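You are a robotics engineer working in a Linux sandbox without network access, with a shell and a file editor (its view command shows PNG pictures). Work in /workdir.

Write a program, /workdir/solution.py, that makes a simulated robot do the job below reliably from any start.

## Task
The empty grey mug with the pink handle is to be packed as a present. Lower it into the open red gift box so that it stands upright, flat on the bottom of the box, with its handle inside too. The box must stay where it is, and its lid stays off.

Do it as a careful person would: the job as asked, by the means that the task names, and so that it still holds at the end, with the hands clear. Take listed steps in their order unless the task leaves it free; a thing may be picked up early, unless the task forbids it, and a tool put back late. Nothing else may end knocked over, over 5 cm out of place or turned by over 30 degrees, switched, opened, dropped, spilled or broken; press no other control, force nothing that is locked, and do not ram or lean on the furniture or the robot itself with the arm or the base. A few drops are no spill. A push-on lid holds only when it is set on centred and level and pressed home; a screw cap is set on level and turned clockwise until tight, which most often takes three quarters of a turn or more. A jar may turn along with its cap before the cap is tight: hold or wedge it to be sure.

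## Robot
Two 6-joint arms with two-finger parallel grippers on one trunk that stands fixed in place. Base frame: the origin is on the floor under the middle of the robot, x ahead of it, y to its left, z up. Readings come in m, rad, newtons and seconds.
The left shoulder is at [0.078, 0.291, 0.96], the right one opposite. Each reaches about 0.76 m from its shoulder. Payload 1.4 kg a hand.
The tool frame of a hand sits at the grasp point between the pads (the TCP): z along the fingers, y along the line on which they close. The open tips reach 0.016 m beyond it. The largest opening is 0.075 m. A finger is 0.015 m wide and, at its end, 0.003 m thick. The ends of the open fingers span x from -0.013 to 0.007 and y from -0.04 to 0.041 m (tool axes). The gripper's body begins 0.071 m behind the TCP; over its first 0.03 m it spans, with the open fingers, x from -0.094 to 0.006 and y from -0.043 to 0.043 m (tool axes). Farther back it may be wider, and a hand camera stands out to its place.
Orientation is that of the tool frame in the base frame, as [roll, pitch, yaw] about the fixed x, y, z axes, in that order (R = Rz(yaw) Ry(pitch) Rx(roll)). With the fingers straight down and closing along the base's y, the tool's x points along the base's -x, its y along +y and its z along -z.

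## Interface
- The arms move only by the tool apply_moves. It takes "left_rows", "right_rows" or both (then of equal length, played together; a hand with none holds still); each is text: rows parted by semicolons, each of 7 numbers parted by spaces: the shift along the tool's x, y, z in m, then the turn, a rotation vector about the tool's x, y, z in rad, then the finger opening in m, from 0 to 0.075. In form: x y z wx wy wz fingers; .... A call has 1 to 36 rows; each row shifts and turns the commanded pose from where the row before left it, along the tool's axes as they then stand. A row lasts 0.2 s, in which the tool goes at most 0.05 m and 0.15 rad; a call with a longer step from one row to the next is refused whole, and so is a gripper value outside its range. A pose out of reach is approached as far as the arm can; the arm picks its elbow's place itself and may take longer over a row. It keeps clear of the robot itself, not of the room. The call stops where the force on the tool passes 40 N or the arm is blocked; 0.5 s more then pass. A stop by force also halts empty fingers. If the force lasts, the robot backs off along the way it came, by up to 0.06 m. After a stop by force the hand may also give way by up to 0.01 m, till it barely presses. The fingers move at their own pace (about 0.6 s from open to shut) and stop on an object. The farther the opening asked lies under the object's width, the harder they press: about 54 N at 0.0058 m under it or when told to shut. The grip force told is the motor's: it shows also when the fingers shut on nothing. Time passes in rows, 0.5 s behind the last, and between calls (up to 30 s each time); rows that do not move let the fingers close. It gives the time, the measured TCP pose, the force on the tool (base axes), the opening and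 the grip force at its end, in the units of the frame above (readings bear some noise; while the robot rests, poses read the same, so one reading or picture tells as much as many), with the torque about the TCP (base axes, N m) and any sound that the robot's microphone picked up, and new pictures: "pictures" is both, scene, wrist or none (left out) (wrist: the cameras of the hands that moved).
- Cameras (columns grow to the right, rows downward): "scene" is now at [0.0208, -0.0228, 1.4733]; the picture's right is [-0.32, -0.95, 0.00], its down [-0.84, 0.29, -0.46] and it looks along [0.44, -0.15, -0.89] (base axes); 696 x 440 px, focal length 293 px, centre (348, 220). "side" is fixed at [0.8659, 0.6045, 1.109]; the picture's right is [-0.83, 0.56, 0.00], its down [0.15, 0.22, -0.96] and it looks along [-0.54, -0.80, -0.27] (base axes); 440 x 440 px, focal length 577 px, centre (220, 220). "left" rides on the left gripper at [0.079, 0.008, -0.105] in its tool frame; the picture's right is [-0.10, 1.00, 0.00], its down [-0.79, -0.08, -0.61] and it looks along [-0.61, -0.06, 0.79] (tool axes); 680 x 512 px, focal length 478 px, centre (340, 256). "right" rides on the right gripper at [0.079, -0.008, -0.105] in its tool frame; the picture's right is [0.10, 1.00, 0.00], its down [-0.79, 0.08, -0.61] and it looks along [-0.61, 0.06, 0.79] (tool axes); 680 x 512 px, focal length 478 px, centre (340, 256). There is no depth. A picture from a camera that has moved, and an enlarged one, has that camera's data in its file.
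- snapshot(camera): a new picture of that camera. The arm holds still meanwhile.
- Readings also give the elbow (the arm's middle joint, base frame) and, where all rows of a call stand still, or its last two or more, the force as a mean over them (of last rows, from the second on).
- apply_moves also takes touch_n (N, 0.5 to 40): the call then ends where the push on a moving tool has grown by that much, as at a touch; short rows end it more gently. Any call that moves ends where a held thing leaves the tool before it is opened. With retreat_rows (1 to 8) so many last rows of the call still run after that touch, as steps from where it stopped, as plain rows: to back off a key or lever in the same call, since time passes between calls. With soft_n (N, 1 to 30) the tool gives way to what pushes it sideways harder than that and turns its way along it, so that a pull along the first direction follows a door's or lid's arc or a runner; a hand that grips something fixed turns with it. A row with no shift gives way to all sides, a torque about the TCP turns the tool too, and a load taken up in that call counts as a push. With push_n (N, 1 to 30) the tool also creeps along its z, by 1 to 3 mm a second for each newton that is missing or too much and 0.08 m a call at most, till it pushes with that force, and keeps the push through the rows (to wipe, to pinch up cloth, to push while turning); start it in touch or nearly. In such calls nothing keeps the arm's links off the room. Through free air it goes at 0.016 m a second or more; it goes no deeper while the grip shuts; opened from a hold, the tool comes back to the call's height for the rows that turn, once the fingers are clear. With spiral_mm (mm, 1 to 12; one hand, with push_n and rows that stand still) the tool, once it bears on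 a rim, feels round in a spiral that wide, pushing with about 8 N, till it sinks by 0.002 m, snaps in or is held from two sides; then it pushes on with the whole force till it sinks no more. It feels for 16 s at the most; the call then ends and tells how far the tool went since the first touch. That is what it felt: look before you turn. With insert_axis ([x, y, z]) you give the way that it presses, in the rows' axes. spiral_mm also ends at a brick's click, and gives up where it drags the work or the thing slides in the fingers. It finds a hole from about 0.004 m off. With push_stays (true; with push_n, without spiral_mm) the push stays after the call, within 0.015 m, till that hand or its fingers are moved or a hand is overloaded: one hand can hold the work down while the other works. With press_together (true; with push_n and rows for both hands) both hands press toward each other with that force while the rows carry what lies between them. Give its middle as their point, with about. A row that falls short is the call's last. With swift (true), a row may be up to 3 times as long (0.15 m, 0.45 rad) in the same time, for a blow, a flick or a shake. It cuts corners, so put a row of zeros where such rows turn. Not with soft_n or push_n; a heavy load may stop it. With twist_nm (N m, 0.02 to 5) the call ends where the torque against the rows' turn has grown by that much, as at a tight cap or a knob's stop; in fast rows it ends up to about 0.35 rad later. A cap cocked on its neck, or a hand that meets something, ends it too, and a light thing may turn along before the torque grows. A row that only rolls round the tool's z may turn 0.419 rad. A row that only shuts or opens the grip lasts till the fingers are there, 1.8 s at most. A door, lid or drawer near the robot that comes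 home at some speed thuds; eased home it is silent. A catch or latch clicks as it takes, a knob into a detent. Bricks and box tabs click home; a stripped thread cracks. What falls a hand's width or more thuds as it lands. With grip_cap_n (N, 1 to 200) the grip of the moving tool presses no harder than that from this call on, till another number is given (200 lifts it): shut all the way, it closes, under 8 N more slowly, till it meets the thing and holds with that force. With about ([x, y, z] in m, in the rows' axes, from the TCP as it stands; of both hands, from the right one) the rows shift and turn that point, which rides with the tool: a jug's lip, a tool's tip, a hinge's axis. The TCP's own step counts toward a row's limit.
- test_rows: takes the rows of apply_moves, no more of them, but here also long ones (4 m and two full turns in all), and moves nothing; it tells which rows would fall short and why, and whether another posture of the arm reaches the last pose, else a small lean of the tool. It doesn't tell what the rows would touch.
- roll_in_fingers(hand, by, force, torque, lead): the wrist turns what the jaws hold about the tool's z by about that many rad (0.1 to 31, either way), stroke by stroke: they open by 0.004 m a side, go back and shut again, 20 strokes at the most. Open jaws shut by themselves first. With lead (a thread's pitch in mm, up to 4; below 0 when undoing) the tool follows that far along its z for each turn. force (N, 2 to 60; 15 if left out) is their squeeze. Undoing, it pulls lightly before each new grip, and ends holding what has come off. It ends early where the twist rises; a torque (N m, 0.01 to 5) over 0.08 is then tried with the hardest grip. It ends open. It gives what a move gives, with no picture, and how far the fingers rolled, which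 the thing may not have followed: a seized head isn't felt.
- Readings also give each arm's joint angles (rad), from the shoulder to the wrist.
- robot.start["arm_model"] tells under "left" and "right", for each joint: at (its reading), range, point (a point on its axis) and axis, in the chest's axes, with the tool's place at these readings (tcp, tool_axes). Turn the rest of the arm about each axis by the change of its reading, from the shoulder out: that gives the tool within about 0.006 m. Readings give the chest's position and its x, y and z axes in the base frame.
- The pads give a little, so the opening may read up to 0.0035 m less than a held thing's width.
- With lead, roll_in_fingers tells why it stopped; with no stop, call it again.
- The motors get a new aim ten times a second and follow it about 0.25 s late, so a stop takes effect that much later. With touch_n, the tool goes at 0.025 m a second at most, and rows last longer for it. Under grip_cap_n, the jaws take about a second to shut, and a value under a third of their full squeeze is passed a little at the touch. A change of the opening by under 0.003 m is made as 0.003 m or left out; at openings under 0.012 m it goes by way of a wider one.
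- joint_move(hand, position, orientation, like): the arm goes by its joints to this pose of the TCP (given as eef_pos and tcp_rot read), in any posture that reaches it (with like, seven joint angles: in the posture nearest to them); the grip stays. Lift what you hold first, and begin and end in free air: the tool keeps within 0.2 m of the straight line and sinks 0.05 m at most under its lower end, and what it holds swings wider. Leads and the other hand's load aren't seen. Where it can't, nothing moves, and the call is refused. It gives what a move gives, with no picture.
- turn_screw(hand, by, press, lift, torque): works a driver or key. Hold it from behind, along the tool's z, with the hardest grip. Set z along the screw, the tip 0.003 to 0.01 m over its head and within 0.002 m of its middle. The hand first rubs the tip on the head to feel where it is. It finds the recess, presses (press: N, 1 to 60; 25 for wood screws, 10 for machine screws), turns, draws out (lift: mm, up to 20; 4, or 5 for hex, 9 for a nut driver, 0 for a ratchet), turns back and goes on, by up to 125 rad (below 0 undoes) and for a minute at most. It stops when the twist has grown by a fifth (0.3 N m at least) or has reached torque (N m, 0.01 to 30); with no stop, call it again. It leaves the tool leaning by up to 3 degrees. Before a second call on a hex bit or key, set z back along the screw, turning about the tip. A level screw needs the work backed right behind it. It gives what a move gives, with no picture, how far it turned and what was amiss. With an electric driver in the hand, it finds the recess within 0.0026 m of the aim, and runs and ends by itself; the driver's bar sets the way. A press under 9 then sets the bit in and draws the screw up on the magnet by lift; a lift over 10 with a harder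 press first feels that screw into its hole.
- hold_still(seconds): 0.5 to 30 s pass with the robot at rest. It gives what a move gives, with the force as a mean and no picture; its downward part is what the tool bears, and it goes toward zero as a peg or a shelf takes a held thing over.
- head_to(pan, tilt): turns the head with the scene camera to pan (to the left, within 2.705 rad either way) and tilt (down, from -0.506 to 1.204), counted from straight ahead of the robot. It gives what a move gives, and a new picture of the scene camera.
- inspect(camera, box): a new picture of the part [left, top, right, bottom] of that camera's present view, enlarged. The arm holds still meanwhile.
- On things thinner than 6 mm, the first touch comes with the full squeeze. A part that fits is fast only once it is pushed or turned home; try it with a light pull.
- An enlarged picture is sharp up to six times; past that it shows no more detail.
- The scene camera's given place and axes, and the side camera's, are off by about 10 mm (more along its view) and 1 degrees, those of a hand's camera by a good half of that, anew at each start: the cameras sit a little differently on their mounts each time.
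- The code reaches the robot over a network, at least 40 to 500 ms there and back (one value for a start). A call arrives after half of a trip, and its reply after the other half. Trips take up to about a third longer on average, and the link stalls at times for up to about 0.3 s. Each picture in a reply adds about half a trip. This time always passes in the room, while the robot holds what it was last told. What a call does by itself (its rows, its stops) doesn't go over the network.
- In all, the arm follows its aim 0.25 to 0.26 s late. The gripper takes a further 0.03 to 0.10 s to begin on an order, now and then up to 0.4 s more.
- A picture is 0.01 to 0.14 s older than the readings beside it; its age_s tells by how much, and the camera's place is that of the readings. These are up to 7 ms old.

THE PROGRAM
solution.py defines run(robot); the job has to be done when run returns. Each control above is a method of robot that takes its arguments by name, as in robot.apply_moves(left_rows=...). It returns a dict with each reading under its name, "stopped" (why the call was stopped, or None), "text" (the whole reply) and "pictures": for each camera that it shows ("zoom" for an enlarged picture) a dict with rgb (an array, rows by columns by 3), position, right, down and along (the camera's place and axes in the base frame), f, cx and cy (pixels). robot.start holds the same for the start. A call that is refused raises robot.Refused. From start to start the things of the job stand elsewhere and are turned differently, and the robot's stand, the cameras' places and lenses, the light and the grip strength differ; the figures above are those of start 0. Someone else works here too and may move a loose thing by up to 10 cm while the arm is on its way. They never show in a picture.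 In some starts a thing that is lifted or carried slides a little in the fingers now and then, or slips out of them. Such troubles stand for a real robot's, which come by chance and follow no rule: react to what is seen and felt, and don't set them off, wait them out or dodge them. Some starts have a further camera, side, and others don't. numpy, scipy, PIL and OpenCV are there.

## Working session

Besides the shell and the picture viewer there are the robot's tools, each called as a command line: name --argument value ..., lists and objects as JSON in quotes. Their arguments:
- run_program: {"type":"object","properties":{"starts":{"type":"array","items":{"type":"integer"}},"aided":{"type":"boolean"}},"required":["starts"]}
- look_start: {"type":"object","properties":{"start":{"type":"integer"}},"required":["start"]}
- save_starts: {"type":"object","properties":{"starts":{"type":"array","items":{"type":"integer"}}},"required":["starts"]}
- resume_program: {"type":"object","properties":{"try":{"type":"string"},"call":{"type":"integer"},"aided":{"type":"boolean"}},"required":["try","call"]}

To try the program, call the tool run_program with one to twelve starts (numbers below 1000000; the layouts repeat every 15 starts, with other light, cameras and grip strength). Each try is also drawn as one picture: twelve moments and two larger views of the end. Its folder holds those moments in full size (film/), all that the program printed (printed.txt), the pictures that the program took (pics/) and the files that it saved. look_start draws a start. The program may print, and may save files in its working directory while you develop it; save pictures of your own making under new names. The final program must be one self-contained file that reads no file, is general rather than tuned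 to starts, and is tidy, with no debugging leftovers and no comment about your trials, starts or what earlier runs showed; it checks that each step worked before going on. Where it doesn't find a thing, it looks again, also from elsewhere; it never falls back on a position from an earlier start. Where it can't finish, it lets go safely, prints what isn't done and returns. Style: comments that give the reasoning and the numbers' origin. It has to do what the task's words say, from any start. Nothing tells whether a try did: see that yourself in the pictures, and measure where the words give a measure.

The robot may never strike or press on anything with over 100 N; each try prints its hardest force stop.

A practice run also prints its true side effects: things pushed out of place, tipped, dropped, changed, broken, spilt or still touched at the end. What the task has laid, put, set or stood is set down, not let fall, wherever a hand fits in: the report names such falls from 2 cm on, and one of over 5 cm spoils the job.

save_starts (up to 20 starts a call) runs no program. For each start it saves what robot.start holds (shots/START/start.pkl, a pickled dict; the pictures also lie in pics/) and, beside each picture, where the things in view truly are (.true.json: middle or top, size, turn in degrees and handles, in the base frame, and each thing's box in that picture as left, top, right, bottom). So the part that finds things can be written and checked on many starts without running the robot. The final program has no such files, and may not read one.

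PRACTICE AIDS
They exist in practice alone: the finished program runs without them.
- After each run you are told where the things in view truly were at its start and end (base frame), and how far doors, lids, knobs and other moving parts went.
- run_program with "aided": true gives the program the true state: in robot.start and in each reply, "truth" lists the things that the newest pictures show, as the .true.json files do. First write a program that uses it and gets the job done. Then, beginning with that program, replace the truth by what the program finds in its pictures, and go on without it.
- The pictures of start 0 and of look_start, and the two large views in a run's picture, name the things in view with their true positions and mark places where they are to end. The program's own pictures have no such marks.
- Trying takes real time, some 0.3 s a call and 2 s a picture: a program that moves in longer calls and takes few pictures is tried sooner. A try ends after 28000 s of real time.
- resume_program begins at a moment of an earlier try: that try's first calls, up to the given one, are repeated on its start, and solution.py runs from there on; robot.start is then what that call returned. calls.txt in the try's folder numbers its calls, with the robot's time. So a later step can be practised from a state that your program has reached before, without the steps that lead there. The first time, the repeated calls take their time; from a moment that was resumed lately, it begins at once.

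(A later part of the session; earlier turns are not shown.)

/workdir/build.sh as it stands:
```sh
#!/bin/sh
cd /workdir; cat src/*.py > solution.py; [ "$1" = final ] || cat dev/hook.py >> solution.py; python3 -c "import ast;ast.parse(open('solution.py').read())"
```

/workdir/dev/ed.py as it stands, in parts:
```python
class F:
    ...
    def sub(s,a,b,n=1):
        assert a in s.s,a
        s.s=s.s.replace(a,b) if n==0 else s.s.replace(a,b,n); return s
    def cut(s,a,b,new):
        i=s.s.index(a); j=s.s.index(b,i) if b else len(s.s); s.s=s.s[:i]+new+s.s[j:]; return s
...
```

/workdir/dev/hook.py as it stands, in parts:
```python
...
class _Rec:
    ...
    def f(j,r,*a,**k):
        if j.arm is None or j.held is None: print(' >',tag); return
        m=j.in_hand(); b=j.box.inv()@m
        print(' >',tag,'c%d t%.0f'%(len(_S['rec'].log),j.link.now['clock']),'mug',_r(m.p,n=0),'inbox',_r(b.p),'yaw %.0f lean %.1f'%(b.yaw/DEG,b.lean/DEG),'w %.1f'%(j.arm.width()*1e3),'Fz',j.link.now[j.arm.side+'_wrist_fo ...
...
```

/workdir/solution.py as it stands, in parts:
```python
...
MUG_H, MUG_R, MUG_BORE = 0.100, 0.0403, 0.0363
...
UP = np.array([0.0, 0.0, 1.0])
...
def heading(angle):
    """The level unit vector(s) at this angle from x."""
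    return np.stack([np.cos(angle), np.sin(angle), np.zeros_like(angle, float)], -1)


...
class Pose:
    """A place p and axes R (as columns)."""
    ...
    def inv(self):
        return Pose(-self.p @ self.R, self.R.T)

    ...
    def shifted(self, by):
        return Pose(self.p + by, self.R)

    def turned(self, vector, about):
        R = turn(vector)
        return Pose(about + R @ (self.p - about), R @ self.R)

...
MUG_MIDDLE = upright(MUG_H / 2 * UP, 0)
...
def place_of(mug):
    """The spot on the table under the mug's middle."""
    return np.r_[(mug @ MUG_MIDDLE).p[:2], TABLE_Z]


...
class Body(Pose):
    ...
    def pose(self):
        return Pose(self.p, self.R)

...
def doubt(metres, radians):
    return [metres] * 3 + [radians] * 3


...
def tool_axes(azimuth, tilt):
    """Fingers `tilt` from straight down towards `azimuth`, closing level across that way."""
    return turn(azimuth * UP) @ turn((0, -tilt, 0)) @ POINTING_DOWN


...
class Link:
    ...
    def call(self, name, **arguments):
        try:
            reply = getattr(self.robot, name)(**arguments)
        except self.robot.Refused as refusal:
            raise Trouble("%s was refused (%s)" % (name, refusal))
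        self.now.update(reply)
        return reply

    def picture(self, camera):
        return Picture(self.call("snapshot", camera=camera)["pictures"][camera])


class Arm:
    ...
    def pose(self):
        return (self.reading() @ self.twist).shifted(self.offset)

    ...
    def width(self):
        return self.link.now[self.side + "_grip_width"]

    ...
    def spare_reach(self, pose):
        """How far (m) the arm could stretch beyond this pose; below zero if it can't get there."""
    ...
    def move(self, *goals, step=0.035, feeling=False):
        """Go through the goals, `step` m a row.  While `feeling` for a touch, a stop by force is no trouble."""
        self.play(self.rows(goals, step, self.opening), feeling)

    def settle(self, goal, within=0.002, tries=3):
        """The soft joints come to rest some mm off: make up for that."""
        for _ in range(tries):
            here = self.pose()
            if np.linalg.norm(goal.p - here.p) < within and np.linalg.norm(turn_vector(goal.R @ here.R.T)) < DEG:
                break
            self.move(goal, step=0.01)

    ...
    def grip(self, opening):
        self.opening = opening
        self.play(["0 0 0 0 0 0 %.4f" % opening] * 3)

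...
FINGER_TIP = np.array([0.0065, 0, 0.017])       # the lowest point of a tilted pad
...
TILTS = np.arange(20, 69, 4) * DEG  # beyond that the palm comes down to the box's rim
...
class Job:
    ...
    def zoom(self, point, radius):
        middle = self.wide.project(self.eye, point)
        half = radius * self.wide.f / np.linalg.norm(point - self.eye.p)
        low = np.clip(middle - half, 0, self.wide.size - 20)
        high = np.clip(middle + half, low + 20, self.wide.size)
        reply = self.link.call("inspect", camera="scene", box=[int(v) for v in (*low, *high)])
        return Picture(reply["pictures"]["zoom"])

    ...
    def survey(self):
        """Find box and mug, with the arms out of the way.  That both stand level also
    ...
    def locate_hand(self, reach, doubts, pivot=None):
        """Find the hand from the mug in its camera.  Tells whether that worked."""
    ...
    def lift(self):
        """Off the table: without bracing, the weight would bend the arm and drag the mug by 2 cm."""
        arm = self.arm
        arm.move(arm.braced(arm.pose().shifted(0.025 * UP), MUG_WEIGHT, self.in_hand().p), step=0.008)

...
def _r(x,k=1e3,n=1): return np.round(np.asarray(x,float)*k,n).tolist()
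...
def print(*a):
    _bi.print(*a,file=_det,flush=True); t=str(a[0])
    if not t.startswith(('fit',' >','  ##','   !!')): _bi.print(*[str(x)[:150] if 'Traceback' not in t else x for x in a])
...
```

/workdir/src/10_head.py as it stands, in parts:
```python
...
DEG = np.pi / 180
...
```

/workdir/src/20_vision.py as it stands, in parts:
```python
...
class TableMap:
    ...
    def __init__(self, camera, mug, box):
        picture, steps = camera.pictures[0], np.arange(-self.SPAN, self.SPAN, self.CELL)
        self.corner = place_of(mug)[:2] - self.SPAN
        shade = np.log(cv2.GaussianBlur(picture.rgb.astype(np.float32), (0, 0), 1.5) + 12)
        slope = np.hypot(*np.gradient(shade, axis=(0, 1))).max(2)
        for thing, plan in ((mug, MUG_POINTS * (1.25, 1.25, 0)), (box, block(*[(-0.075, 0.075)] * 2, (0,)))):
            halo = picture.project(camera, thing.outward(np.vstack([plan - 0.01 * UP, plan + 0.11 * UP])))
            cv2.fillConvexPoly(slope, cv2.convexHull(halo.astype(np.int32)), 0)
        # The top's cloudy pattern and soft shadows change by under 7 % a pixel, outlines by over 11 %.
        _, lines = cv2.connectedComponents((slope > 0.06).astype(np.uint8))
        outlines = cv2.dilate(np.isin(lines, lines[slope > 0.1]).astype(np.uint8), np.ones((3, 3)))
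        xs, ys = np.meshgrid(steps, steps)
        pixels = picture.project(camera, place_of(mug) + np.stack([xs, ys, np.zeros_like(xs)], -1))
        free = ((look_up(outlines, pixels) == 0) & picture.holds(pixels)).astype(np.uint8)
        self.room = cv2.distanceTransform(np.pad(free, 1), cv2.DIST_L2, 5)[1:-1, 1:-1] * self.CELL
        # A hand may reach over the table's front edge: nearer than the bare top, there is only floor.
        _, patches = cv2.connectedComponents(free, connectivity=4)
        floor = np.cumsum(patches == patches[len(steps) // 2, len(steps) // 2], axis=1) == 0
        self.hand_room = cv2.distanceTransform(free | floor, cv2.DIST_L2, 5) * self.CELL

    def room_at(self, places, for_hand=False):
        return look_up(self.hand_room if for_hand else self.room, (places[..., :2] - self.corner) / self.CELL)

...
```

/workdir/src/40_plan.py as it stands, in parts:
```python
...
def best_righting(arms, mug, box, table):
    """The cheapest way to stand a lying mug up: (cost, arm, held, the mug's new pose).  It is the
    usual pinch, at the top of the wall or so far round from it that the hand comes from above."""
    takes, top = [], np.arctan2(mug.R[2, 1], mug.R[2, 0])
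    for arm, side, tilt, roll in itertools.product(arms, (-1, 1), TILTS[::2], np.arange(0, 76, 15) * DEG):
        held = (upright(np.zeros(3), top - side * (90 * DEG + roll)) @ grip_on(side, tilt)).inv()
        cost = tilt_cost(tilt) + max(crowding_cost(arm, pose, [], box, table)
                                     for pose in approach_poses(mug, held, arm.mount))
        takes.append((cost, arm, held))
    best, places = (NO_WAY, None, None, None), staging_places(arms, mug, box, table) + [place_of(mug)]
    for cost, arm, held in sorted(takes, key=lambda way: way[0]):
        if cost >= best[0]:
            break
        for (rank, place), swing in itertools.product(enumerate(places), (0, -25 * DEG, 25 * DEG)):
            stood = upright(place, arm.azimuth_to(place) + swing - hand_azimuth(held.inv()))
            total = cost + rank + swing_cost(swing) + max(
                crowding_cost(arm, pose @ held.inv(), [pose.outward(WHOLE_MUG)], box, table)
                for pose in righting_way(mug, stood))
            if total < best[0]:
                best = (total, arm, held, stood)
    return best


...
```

```bash
cd /workdir && python3 - <<'E'
import sys; sys.path.insert(0,'dev')
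from ed import F
with F('src/20_vision.py') as f:
    f.cut("        # A hand may reach over the table's front edge","    def room_at",'''        # A hand may reach over the table's front edge, where the bare top round the mug mostly begins.
        _, patches = cv2.connectedComponents((self.room > 0.012).astype(np.uint8))
        top = patches == patches[len(steps) // 2, len(steps) // 2]
        free[:, :int(np.median(top.argmax(1))) + 4] = 1
        self.hand_room = cv2.distanceTransform(free, cv2.DIST_L2, 5) * self.CELL

''')
with F('src/40_plan.py') as f:
    f.sub('TILTS[::2], np.arange(0, 76, 15) * DEG','TILTS, np.arange(0, 57, 8) * DEG')
E
python3 dev/cov.py maps; python3 dev/cov.py run 4 | tail -1;  python3 dev/cov2.py | grep -v 'dir *-\?[0-4]\?[0-9] gap'
```

```text
covered 0.48333333333333334
 0 [649. 111.] dir -165 gap  80 |  -0 right side  1 tilt 24 roll   0 
11 [578. 144.] dir -118 gap  57 |   2 right side  1 tilt 68 roll   8 box2@O
12 [628.  -5.] dir  -94 gap  52 |  52 right side  1 tilt 68 roll  40 box52@G
12 [581.  16.] dir  -88 gap  77 |  37 right side  1 tilt 68 roll  16 box37@O
10 [672. 136.] dir  -74 gap  90 |  39 right side  1 tilt 68 roll   0 spare9@G box30@C
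 1 [646. 133.] dir  -64 gap  76 |  43 right side  1 tilt 68 roll  16 spare16@O box26@O
 8 [581. 126.] dir  -64 gap  62 |  10 right side  1 tilt 68 roll  40 spare2@O box8@C
 8 [588.  59.] dir  -63 gap  12 |  19 right side  1 tilt 68 roll  40 box19@C
 5 [623.  96.] dir  -56 gap 101 |  49 right side  1 tilt 68 roll  16 spare17@C box32@C
 1 [695. 146.] dir   68 gap  92 |  30  left side -1 tilt 64 roll   8 spare24@C things6@C
11 [563. 101.] dir   71 gap  17 |   6  left side -1 tilt 44 roll  32 things6@C
 7 [495. 135.] dir   76 gap 150 |   6  left side -1 tilt 44 roll  32 things6@C
 6 [536. 184.] dir   77 gap 202 |   6  left side -1 tilt 44 roll  32 things6@C
13 [591. 110.] dir   93 gap 129 |   6  left side -1 tilt 32 roll   8 things6@C
 7 [481. 116.] dir  111 gap 148 |   4  left side -1 tilt 56 roll  32 bendlo1@C roll4@G
 4 [615. 105.] dir  125 gap  83 |  10  left side -1 tilt 48 roll  24 roll10@S
 0 [663.  96.] dir  131 gap  91 |   8  left side -1 tilt 68 roll  16 roll8@G
14 [568. -33.] dir  177 gap  85 |  13  left side  1 tilt 68 roll  16 bendlo3@C roll9@S
11 [514. 151.] dir  177 gap  74 |  -0 right side -1 tilt 64 roll  16 
```

View /tmp/maps.png

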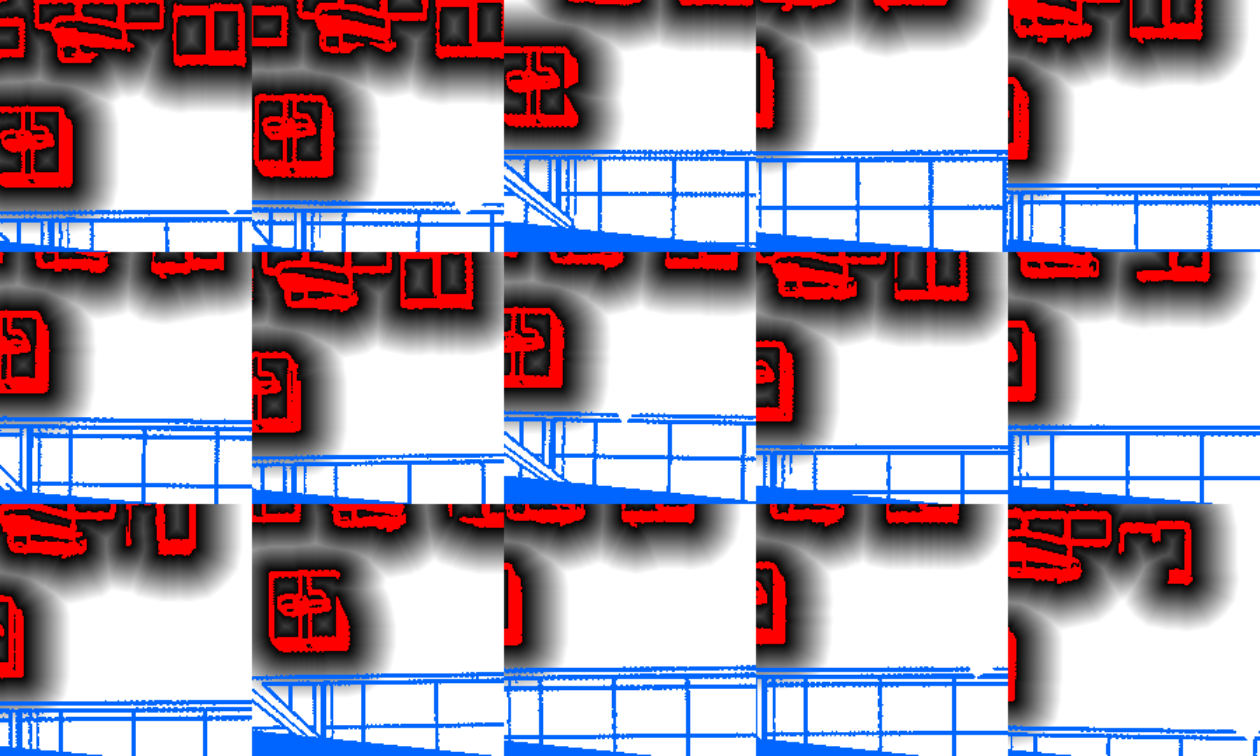

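```bash
cd /workdir && ./build.sh && echo ok
```

```text
ok
```

resume_program --try "030_start87" --call 26 --aided true

```text
start 87: the program ran to its end; ended at 269 s after 154 calls; force stops 0; side effects: none; picture: runs/033_start87/film.png
truly, at the start (base frame, m): mug middle [0.611, 0.026, 0.8], turned 42.0 degrees; gift box middle [0.617, -0.163, 0.798], turned 1.0 degrees; box lid middle [0.64, 0.33, 0.776], turned -90.0 degrees
truly, at the end (base frame, m): mug middle [0.631, -0.163, 0.804], turned 30.0 degrees
truly, parts that move: stapler arm turns from 0 (shut) to 9 (open) degrees: -0 at the start, -0 to -0 on the way, -0 at the end; ink pad lid turns from 0 (shut) to 180 (open) degrees: 180 at the start, 180 to 180 on the way, 180 at the end
lying at [544.0, 73.0, 750.0] opening 120 handle 30 cost 12.6 right tilt 64 y_up 16 to [589.0, 28.0, 750.0] 0s
Done: the mug stands in the box, handle inside, and the hands are clear.
calls 154 cpu 17
```

resume_program --try "020_start211" --call 111 --aided true

```text
start 211: the program ran to its end; ended at 375 s after 177 calls; force stops 0; side effects: gift box was pushed out of place; picture: runs/034_start211/film.png
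truly, at the start (base frame, m): mug middle [0.667, 0.09, 0.8], turned -133.0 degrees; gift box top [0.592, -0.109, 0.754], turned -150.0 degrees; gift box middle [0.592, -0.109, 0.798], turned -150.0 degrees; pen pot middle [0.64, -0.355, 0.799], turned -90.0 degrees
truly, at the end (base frame, m): mug middle [0.619, -0.204, 0.804], turned -133.0 degrees; gift box top [0.614, -0.193, 0.754], turned -151.0 degrees; pen pot middle [0.64, -0.355, 0.799], turned -90.0 degrees
truly, parts that move: stapler arm turns from 0 (shut) to 9 (open) degrees: -0 at the start, -0 to -0 on the way, -0 at the end; ink pad lid turns from 0 (shut) to 180 (open) degrees: 180 at the start, 180 to 180 on the way, 180 at the end
lying at [521.0, -15.0, 750.0] opening -130 handle -40 cost 3.9 left tilt 52 y_up 8 to [581.0, -15.0, 750.0] 0s
Starting over: held like this, the mug can't be raised over the box's rim.
Starting over: the mug has slid to the fingertips.
Starting over: the right arm was stopped (stopped in row 5 (right hand): the held thing left the tool; the commanded pose is now the measured one).
Done: the mug stands in the box, handle inside, and the hands are clear.
calls 177 cpu 18
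```

resume_program --try "026_start210" --call 82 --aided true

```text
start 210: the program ran to its end; ended at 253 s after 92 calls; force stops 0; side effects: none; picture: runs/035_start210/film.png
truly, at the start (base frame, m): mug middle [0.631, 0.139, 0.8], turned 161.0 degrees; gift box top [0.562, -0.088, 0.754], turned 52.0 degrees; gift box middle [0.562, -0.088, 0.798], turned 52.0 degrees; pen pot middle [0.59, -0.356, 0.799], turned -90.0 degrees; box lid middle [0.59, 0.33, 0.776], turned -90.0 degrees
truly, at the end (base frame, m): mug middle [0.575, -0.093, 0.804], turned 75.0 degrees; gift box top [0.562, -0.088, 0.754], turned 52.0 degrees; pen pot middle [0.59, -0.356, 0.799], turned -90.0 degrees; box lid middle [0.59, 0.33, 0.776], turned -90.0 degrees
truly, parts that move: stapler arm turns from 0 (shut) to 9 (open) degrees: -0 at the start, -0 to -0 on the way, -0 at the end; ink pad lid turns from 0 (shut) to 180 (open) degrees: 180 at the start, 180 to 180 on the way, 180 at the end; kitchen scale tare button slides from 0 (shut) to 2 (open) mm: -0 at the start, -0 to -0 on the way, -0 at the end
Starting over: the left arm was stopped (stopped in row 3 (left hand): the held thing left the tool; the commanded pose is now the measured one).
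Done: the mug stands in the box, handle inside, and the hands are clear.
calls 92 cpu 6
```

resume_program --try "014_start59" --call 77 --aided true

```text
start 59: the program ran to its end; ended at 129 s after 29 calls; force stops 0; side effects: mug tipped; mug was dropped, not set down; picture: runs/036_start59/film.png
truly, at the start (base frame, m): mug middle [0.686, -0.023, 0.8], turned -64.0 degrees; gift box middle [0.546, -0.244, 0.798], turned 149.0 degrees; box lid middle [0.59, 0.33, 0.776], turned -90.0 degrees
truly, at the end (base frame, m): mug middle [0.66, -0.077, 0.776], turned 26.0 degrees; pen pot middle [0.59, -0.53, 0.799], turned -90.0 degrees; box lid middle [0.59, 0.33, 0.776], turned -90.0 degrees
truly, parts that move: stapler arm turns from 0 (shut) to 9 (open) degrees: -0 at the start, -0 to -0 on the way, -0 at the end; ink pad lid turns from 0 (shut) to 180 (open) degrees: 180 at the start, 180 to 180 on the way, 180 at the end; kitchen scale tare button slides from 0 (shut) to 2 (open) mm: -0 at the start, -0 to -0 on the way, -0 at the end
lying at [649.0, -73.0, 750.0] opening -61 handle 29 cost 1000.0 0s
Starting over: the mug lies where neither arm can stand it up.
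lying at [649.0, -73.0, 750.0] opening -61 handle 29 cost 1000.0 0s
Starting over: the mug lies where neither arm can stand it up.
lying at [649.0, -74.0, 750.0] opening -61 handle 29 cost 1000.0 0s
Not done: the mug is not packed (the mug lies where neither arm can stand it up).
calls 29 cpu 7
```

```bash
cd /workdir; grep -v '^fit' runs/033_start87/detail.txt | head -14 | cut -c1-230; grep 'locate_hand' runs/033_start87/detail.txt | head -3 | cut -c1-200; echo; grep -v '^fit' runs/034_start211/detail.txt | head -40 | cut -c1-230;  grep 'locate_hand' runs/034_start211/detail.txt | head -3 | cut -c1-200
```

```text
 > survey packed False ('mug', [0.561, 0.098, 0.788], 31.0, 89, 0.739)
lying at [544.0, 73.0, 750.0] opening 120 handle 30 cost 12.6 right tilt 64 y_up 16 to [589.0, 28.0, 750.0] 0s
 > approach c18 t66 mug [504.0, 47.0, 809.0] inbox [-112.2, 224.6, 59.7] yaw 20 lean 92.6 w 45.1 Fz 4.2 spare 22 TRUE mug [561.0, 98.0] y31 tilt 89 foot -11 box [617.0, -163.0] y1 clear -251
 > take c24 t75 mug [569.0, 30.0, 791.0] inbox [-46.9, 206.5, 41.1] yaw 29 lean 90.0 w 8.0 Fz 0.1 spare 41 TRUE mug [564.0, 98.0] y35 tilt 89 foot -10 box [617.0, -163.0] y1 clear -253
 > lift c25 t77 mug [573.0, 35.0, 814.0] inbox [-43.6, 211.4, 64.2] yaw 31 lean 88.7 w 7.7 Fz -4.7 spare 43 TRUE mug [566.0, 104.0] y36 tilt 88 foot 14 box [617.0, -163.0] y1 clear -259
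 > carry c27 t79 mug [570.0, 31.0, 840.0] inbox [-46.3, 207.5, 90.5] yaw 30 lean 89.5 w 7.7 Fz -5.3 spare 46 off [0.6, 1.0, -0.6] TRUE mug [564.0, 100.0] y35 tilt 88 foot 39 box [617.0, -163.0] y1 clear -255
 > let_go c43 t106 mug [588.0, 28.0, 794.0] inbox [-28.1, 204.5, 44.1] yaw 44 lean 0.6 w 20.6 Fz -3.0 spare 86 TRUE mug [625.0, 63.0] y15 tilt 0 foot 0 box [617.0, -163.0] y1 clear -204
 > survey packed False ('mug', [0.625, 0.063, 0.8], 15.0, 0, 0.75)
 > plan cost 16.4 right side -1 tilt 60 swing -4 handle 8 play 9.1
 > staging cost 6.7 left tilt 44 to [589.0, -30.8, 750.0] 41
 > approach c55 t132 mug [566.0, 15.0, 796.0] inbox [-47.5, 191.1, 46.1] yaw 38 lean 3.8 w 45.1 Fz -1.8 spare 65 TRUE mug [625.0, 63.0] y15 tilt 0 foot 0 box [617.0, -163.0] y1 clear -204
 > take c62 t141 mug [604.0, 44.0, 751.0] inbox [-9.1, 219.4, 1.2] yaw 35 lean 0.0 w 8.0 Fz 1.7 spare 73 TRUE mug [624.0, 64.0] y14 tilt 0 foot 0 box [617.0, -163.0] y1 clear -205
 > lift c63 t144 mug [602.0, 48.0, 761.0] inbox [-11.1, 222.8, 12.0] yaw 35 lean 1.0 w 7.7 Fz -4.9 spare 71 TRUE mug [622.0, 68.0] y14 tilt 1 foot 6 box [617.0, -163.0] y1 clear -209
 > carry c65 t146 mug [595.0, -27.0, 792.0] inbox [-19.5, 148.4, 42.4] yaw 40 lean 1.5 w 7.7 Fz -3.8 spare 50 off [5.9, 3.8, 16.8] TRUE mug [615.0, -4.0] y19 tilt 3 foot 37 box [617.0, -163.0] y1 clear -140
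fit017 c16 locate_hand | 0.84/139 | cam[-2.0, -7.0, -1.0] [-3.9, -0.9, 1.0]
fit018 c18 locate_hand | 0.88/122 | cam[-1.0, -1.0, 3.0] [-0.3, 0.4, 0.4]
fit023 c53 locate_hand | 0.96/137 | cam[3.0, -5.0, 0.0] [0.7, 1.7, -1.2]

 > survey packed False ('mug', [0.549, -0.019, 0.776], -40.0, 89, 0.704)
lying at [521.0, -15.0, 750.0] opening -130 handle -40 cost 3.9 left tilt 52 y_up 8 to [581.0, -15.0, 750.0] 0s
 > approach c18 t172 mug [495.0, 6.0, 805.0] inbox [8.6, 223.1, 55.0] yaw -64 lean 90.0 w 45.1 Fz 3.6 spare 114 TRUE mug [549.0, -19.0] y-40 tilt 89 foot -46 box [614.0, -193.0] y-151 clear -179
 > take c22 t178 mug [553.0, 24.0, 791.0] inbox [68.2, 212.0, 41.1] yaw -68 lean 90.0 w 7.0 Fz 0.8 spare 113 TRUE mug [552.0, -20.0] y-42 tilt 89 foot -46 box [614.0, -193.0] y-151 clear -177
 > lift c23 t179 mug [555.0, 20.0, 812.0] inbox [68.7, 207.8, 62.3] yaw -69 lean 89.0 w 6.8 Fz -6.0 spare 118 TRUE mug [554.0, -24.0] y-44 tilt 88 foot -25 box [614.0, -193.0] y-151 clear -173
 > carry c25 t181 mug [553.0, 24.0, 842.0] inbox [68.7, 211.8, 92.6] yaw -68 lean 89.6 w 6.8 Fz -6.5 spare 122 off [0.5, 0.1, 1.5] TRUE mug [553.0, -20.0] y-43 tilt 88 foot 5 box [614.0, -193.0] y-151 clear -177
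 > let_go c42 t205 mug [577.0, -15.0, 787.0] inbox [71.8, 166.7, 36.9] yaw -80 lean 1.6 w 19.6 Fz -2.6 spare 53 TRUE mug [606.0, -37.0] y-68 tilt 0 foot 0 box [614.0, -193.0] y-151 clear -138
 > survey packed False ('mug', [0.606, -0.037, 0.8], -68.0, 0, 0.75)
 > plan cost 3.9 right side -1 tilt 44 swing -24 handle -52 play 13.0
 > approach c54 t221 mug [540.0, -7.0, 800.0] inbox [55.3, 191.7, 51.0] yaw -78 lean 3.0 w 45.1 Fz 0.2 spare 26 TRUE mug [606.0, -37.0] y-68 tilt 0 foot 0 box [614.0, -193.0] y-151 clear -138
Starting over: held like this, the mug can't be raised over the box's rim.
 > survey packed False ('mug', [0.606, -0.037, 0.8], -68.0, 0, 0.75)
 > plan cost 8.2 right side -1 tilt 56 swing -24 handle -52 play 13.0
 > approach c66 t237 mug [536.0, -8.0, 792.0] inbox [50.8, 192.6, 42.6] yaw -77 lean 3.6 w 45.1 Fz 0.0 spare 74 TRUE mug [606.0, -37.0] y-68 tilt 0 foot 0 box [614.0, -193.0] y-151 clear -138
 > rise at [0.0, 0.0] to box 172 -> 172 gap 19/-1 room 84/91 spare 48 -> gap 19/-1 room 84/91 spare 48
 > take c75 t246 mug [569.0, -30.0, 751.0] inbox [70.0, 157.0, 1.3] yaw -77 lean 0.0 w 7.5 Fz 0.5 spare 84 TRUE mug [608.0, -39.0] y-71 tilt 0 foot 0 box [614.0, -193.0] y-151 clear -135
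 > lift c76 t248 mug [574.0, -30.0, 774.0] inbox [74.1, 155.6, 24.4] yaw -77 lean 1.0 w 4.8 Fz -3.4 spare 81 TRUE mug [606.0, -38.0] y-82 tilt 7 foot 3 box [614.0, -193.0] y-151 clear -136
Starting over: the mug has slid to the fingertips.
 > let_go c87 t260 mug [551.0, -37.0, 793.0] inbox [51.0, 159.5, 43.8] yaw -76 lean 5.2 w 19.9 Fz -2.5 spare 66 TRUE mug [600.0, -36.0] y-78 tilt 0 foot 0 box [614.0, -193.0] y-151 clear -141
 > survey packed False ('mug', [0.6, -0.036, 0.8], -78.0, 0, 0.75)
 > plan cost 11.2 right side -1 tilt 56 swing -32 handle -55 play 13.2
 > approach c99 t275 mug [537.0, -5.0, 791.0] inbox [52.7, 194.7, 42.1] yaw -87 lean 3.8 w 44.9 Fz -0.5 spare 63 TRUE mug [600.0, -36.0] y-78 tilt 0 foot 0 box [614.0, -193.0] y-151 clear -141
 > rise at [0.0, 0.0] to box 174 -> 174 gap 18/-15 room 82/82 spare 42 -> gap 18/-15 room 82/82 spare 42
 > take c105 t282 mug [567.0, -28.0, 751.0] inbox [68.5, 160.3, 1.5] yaw -87 lean 0.0 w 7.7 Fz 2.1 spare 81 TRUE mug [601.0, -37.0] y-79 tilt 0 foot 0 box [614.0, -193.0] y-151 clear -140
 > lift c106 t284 mug [562.0, -30.0, 754.0] inbox [63.3, 161.0, 4.4] yaw -87 lean 1.5 w 7.7 Fz -5.3 spare 77 TRUE mug [597.0, -40.0] y-79 tilt 2 foot 0 box [614.0, -193.0] y-151 clear -139
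   !! 107 apply_moves stopped in row 5 (right hand): the held thing left the tool; the commanded pose is now the measured one ['stopped in row 5 (right hand): the held thing left the tool; the commanded pose is now the measured on
Starting over: the right arm was stopped (stopped in row 5 (right hand): the held thing left the tool; the commanded pose is now the measured one).
 > survey packed False ('mug', [0.589, -0.05, 0.8], -81.0, 0, 0.75)
 > plan cost 10.1 right side 1 tilt 52 swing 24 handle -113 play 9.9
 > approach c119 t302 mug [555.0, -77.0, 794.0] inbox [34.8, 123.3, 44.6] yaw -89 lean 3.4 w 45.1 Fz -0.2 spare 72 TRUE mug [589.0, -50.0] y-81 tilt 0 foot 0 box [614.0, -193.0] y-151 clear -134
 > rise at [0.0, 0.0] to box 163 -> 163 gap 11/49 room 72/42 spare 46 -> gap 11/49 room 72/42 spare 46
 > take c124 t309 mug [556.0, -41.0, 751.0] inbox [52.7, 154.0, 1.7] yaw -90 lean 0.0 w 7.5 Fz 3.7 spare 87 TRUE mug [591.0, -48.0] y-79 tilt 0 foot 0 box [614.0, -193.0] y-151 clear -135
 > lift c125 t310 mug [551.0, -44.0, 753.0] inbox [46.4, 154.3, 3.8] yaw -90 lean 1.6 w 7.5 Fz -5.6 spare 84 TRUE mug [585.0, -51.0] y-79 tilt 2 foot 0 box [614.0, -193.0] y-151 clear -135
 > carry c127 t317 mug [593.0, -189.0, 897.0] inbox [15.4, 6.1, 148.2] yaw -142 lean 2.0 w 7.5 Fz -4.3 spare 48 off [-0.4, 9.3, 16.0] TRUE mug [614.0, -181.0] y-130 tilt 5 foot 140 box [614.0, -193.0] y-151 clear -2
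 > watch c133 t324 mug [597.0, -172.0, 897.0] inbox [27.0, 19.5, 147.5] yaw -138 lean 5.3 w 7.5 Fz -5.6 spare 48 TRUE mug [615.0, -181.0] y-131 tilt 5 foot 140 box [614.0, -193.0] y-151 clear -3
 > steer c140 t333 mug [592.0, -199.0, 865.0] inbox [9.5, -2.1, 115.5] yaw -143 lean 0.7 w 7.5 Fz -5.6 spare 40 off [-1.9, -0.5, -4.7] TRUE mug [613.0, -206.0] y-136 tilt 2 foot 111 box [614.0, -193.0] y-151 clear 8
 > watch c142 t333 mug [593.0, -201.0, 865.0] inbox [9.6, -3.9, 115.7] yaw -146 lean 1.0 w 7.5 Fz -5.6 spare 40 TRUE mug [613.0, -206.0] y-136 tilt 2 foot 111 box [614.0, -193.0] y-151 clear 8
 > steer c144 t336 mug [595.0, -200.0, 852.0] inbox [11.9, -4.0, 103.2] yaw -143 lean 0.3 w 7.5 Fz -2.0 spare 54 off [0.2, 0.6, 1.0] TRUE mug [615.0, -204.0] y-133 tilt 1 foot 101 box [614.0, -193.0] y-151 clear 8
 > watch c146 t336 mug [594.0, -198.0, 852.0] inbox [12.0, -1.8, 102.4] yaw -141 lean 0.5 w 7.5 Fz -2.0 spare 54 TRUE mug [615.0, -204.0] y-133 tilt 1 foot 101 box [614.0, -193.0] y-151 clear 8
 > steer c151 t343 mug [594.0, -202.0, 813.0] inbox [10.0, -5.1, 63.9] yaw -143 lean 0.5 w 7.5 Fz -0.8 spare 65 off [-1.1, -1.2, -0.1] TRUE mug [615.0, -208.0] y-135 tilt 1 foot 63 box [614.0, -193.0] y-151 clear 7
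fit017 c16 locate_hand | 0.84/148 | cam[-12.0, -3.0, -2.0] [4.0, -1.1, -1.1]
fit018 c18 locate_hand | 0.86/125 | cam[-2.0, -1.0, 2.0] [0.2, 0.3, -0.3]
fit023 c52 locate_hand | 0.88/136 | cam[-33.0, -5.0, -0.0] [3.9, -3.4, -0.1]
```

View /workdir/runs/033_start87/film.png

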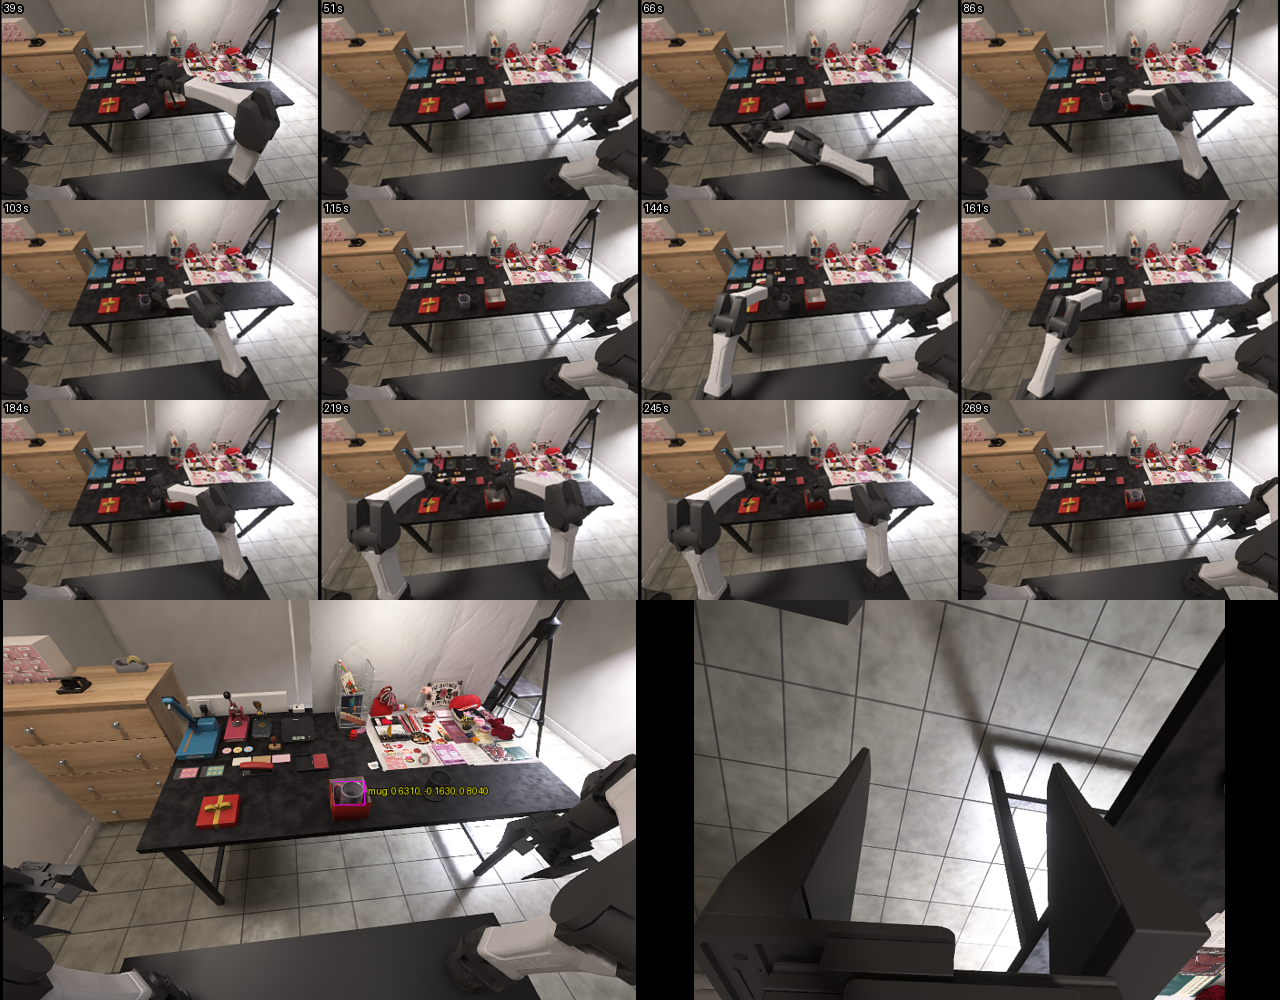

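```bash
cd /workdir && rm -rf dev/src_v8wip && cp -r src dev/src_v8 && cat > dev/x_straddle.py <<'E'

def _x(robot):
    job=Job(robot); job.survey(); mug=job.mug; arm=job.arms[0]
    d=np.arctan2(mug.R[1,2],mug.R[0,2])
    for tilt in TILTS:
        R=tool_axes(d,tilt); grasp=Pose(place_of(mug)+(MUG_R+0.013)*UP-R@FINGER_TIP,R)
        if arm.spare_reach(grasp)>0.03: break
    print('tilt',tilt/DEG,arm.spare_reach(grasp))
    over=grasp.shifted(0.047*UP); back=-heading(d)
    dip=max(tilt-50*DEG,0)
    close_by=over.turned(dip*over.R[:,1],over.p).shifted(0.06*back+0.02*UP); stand_off=close_by.shifted(0.06*back+0.022*UP)
    job.arm,job.held=arm,grasp.inv()@mug
    arm.move(stand_off.shifted(0.06*UP),stand_off)
    print(job.locate_hand(0.05,doubt(0.015,4*DEG)))
    spot=arm.pose().inv()@mug@MUG_MIDDLE
    arm.move(stand_off,close_by,step=0.02)
    print(job.locate_hand(0.02,[0.002]*3+[0.5*DEG,0.5*DEG,4*DEG],arm.pose()@spot))
    def st(tag):
        job.link.call('snapshot',camera='scene'); job.zoom(place_of(mug)+0.05*UP,0.12); T=[t for t in job.link.now['truth'] if t['name']=='mug']
        print(tag,'off',_r(arm.pose().p-grasp.p),'w %.1f'%(arm.width()*1e3),job.link.now['left_wrist_force'],job.link.now['left_finger_force'],T and (T[0]['centre'],T[0]['yaw'],T[0]['tilt']))
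    arm.settle(over); st('over')
    arm.move(grasp.shifted(0.008*UP),step=0.01); st('near')
    stalls=0
    for _ in range(12):
        h=arm.pose().p[2]-grasp.p[2]; arm.move(grasp.shifted((h-0.005)*UP),step=0.005,feeling=True)
        print('  ',_r(arm.pose().p-grasp.p),arm.width(),job.link.now['left_wrist_force'])
        stalls=stalls+1 if arm.pose().p[2]-grasp.p[2]>h-0.0015 else 0
        if stalls>=3: break
    st('down'); arm.grip(0.0); st('shut'); job.held=arm.pose().inv()@mug
    job.lift(); st('lift'); job.link.picture('left')
    arm.move(arm.pose().turned(-40*DEG*UP,place_of(mug)).shifted(np.array([-0.06,0.05,0.003])),step=0.018); st('turned'); job.link.picture('left')
_run=_x
E
./build.sh && cat dev/x_straddle.py >> solution.py
```

```text
(no output)
```

resume_program --try "014_start59" --call 77 --aided true

```text
start 59: the program ran to its end; ended at 149 s after 41 calls; force stops 0; side effects: mug tipped; mug is still touched; picture: runs/037_start59/film.png
truly, at the start (base frame, m): mug middle [0.686, -0.023, 0.8], turned -64.0 degrees; gift box middle [0.546, -0.244, 0.798], turned 149.0 degrees; box lid middle [0.59, 0.33, 0.776], turned -90.0 degrees
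truly, at the end (base frame, m): mug middle [0.583, -0.041, 0.778], turned -11.0 degrees; gift box middle [0.546, -0.244, 0.798], turned 149.0 degrees; ink pad lid middle [0.84, -0.013, 0.754], turned to 180.0 degrees (shut 0.0, open 180.0); ink pad middle [0.84, -0.086, 0.757], turned 0.0 degrees; stapler arm middle [0.805, 0.198, 0.791], turned to -0.0 degrees (shut 0.0, open 9.0); gift card middle [0.895, 0.096, 0.75], turned -90.0 degrees; box lid middle [0.59, 0.33, 0.776], turned -90.0 degrees; torn sticker middle [0.795, -0.328, 0.75], turned -78.0 degrees; gift card middle [0.895, 0.188, 0.75], turned -90.0 degrees; rubber stamp middle [0.975, 0.125, 0.784], turned -90.0 degrees; pen pot middle [0.59, -0.53, 0.799], turned -90.0 degrees; gift card middle [0.895, 0.28, 0.75], turned -90.0 degrees
truly, parts that move: stapler arm turns from 0 (shut) to 9 (open) degrees: -0 at the start, -0 to -0 on the way, -0 at the end; ink pad lid turns from 0 (shut) to 180 (open) degrees: 180 at the start, 180 to 180 on the way, 180 at the end; punch button slides from 0 (shut) to 6 (open) mm: -0 at the start, -0 to -0 on the way, -0 at the end
tilt 68.0 0.0332449340502573
True
True
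over off [-0.5, 0.5, 43.3] w 75.0 [-1.8, 0.7, 0.7] 0.1 ([0.66, -0.077, 0.776], 26.0, 89)
near off [-1.8, -0.2, 9.9] w 75.0 [-1.9, 1.4, 1.4] 0.1 ([0.66, -0.077, 0.776], 26.0, 89)
   [-1.0, -0.7, 4.4] 0.075 [-0.9, 0.7, 0.9]
   [1.2, -0.7, 2.3] 0.075 [-1.7, 1.6, 2.5]
   [0.0, -0.8, -3.6] 0.075 [-7.3, 4.8, 3.0]
   [1.6, -1.0, -4.1] 0.075 [-9.8, 4.8, 4.6]
   [1.6, -1.2, -4.3] 0.075 [-3.8, 1.4, 3.8]
   [1.7, -1.1, -4.4] 0.075 [-4.4, 0.5, 3.0]
down off [1.7, -1.1, -4.4] w 75.0 [-4.4, 0.5, 3.0] 0.0 ([0.661, -0.078, 0.776], 26.0, 89)
shut off [1.5, -1.5, -4.5] w 73.9 [-2.9, 2.0, 3.6] 46.7 ([0.661, -0.078, 0.776], 26.0, 89)
lift off [0.6, 0.9, -0.4] w 73.9 [-2.4, 0.9, -4.5] 47.0 ([0.659, -0.076, 0.776], 26.0, 89)
turned off [-41.5, 49.3, 17.3] w 73.6 [-10.2, 1.8, -1.2] 44.8 ([0.583, -0.041, 0.778], -11.0, 89)
calls 41 cpu 3
```

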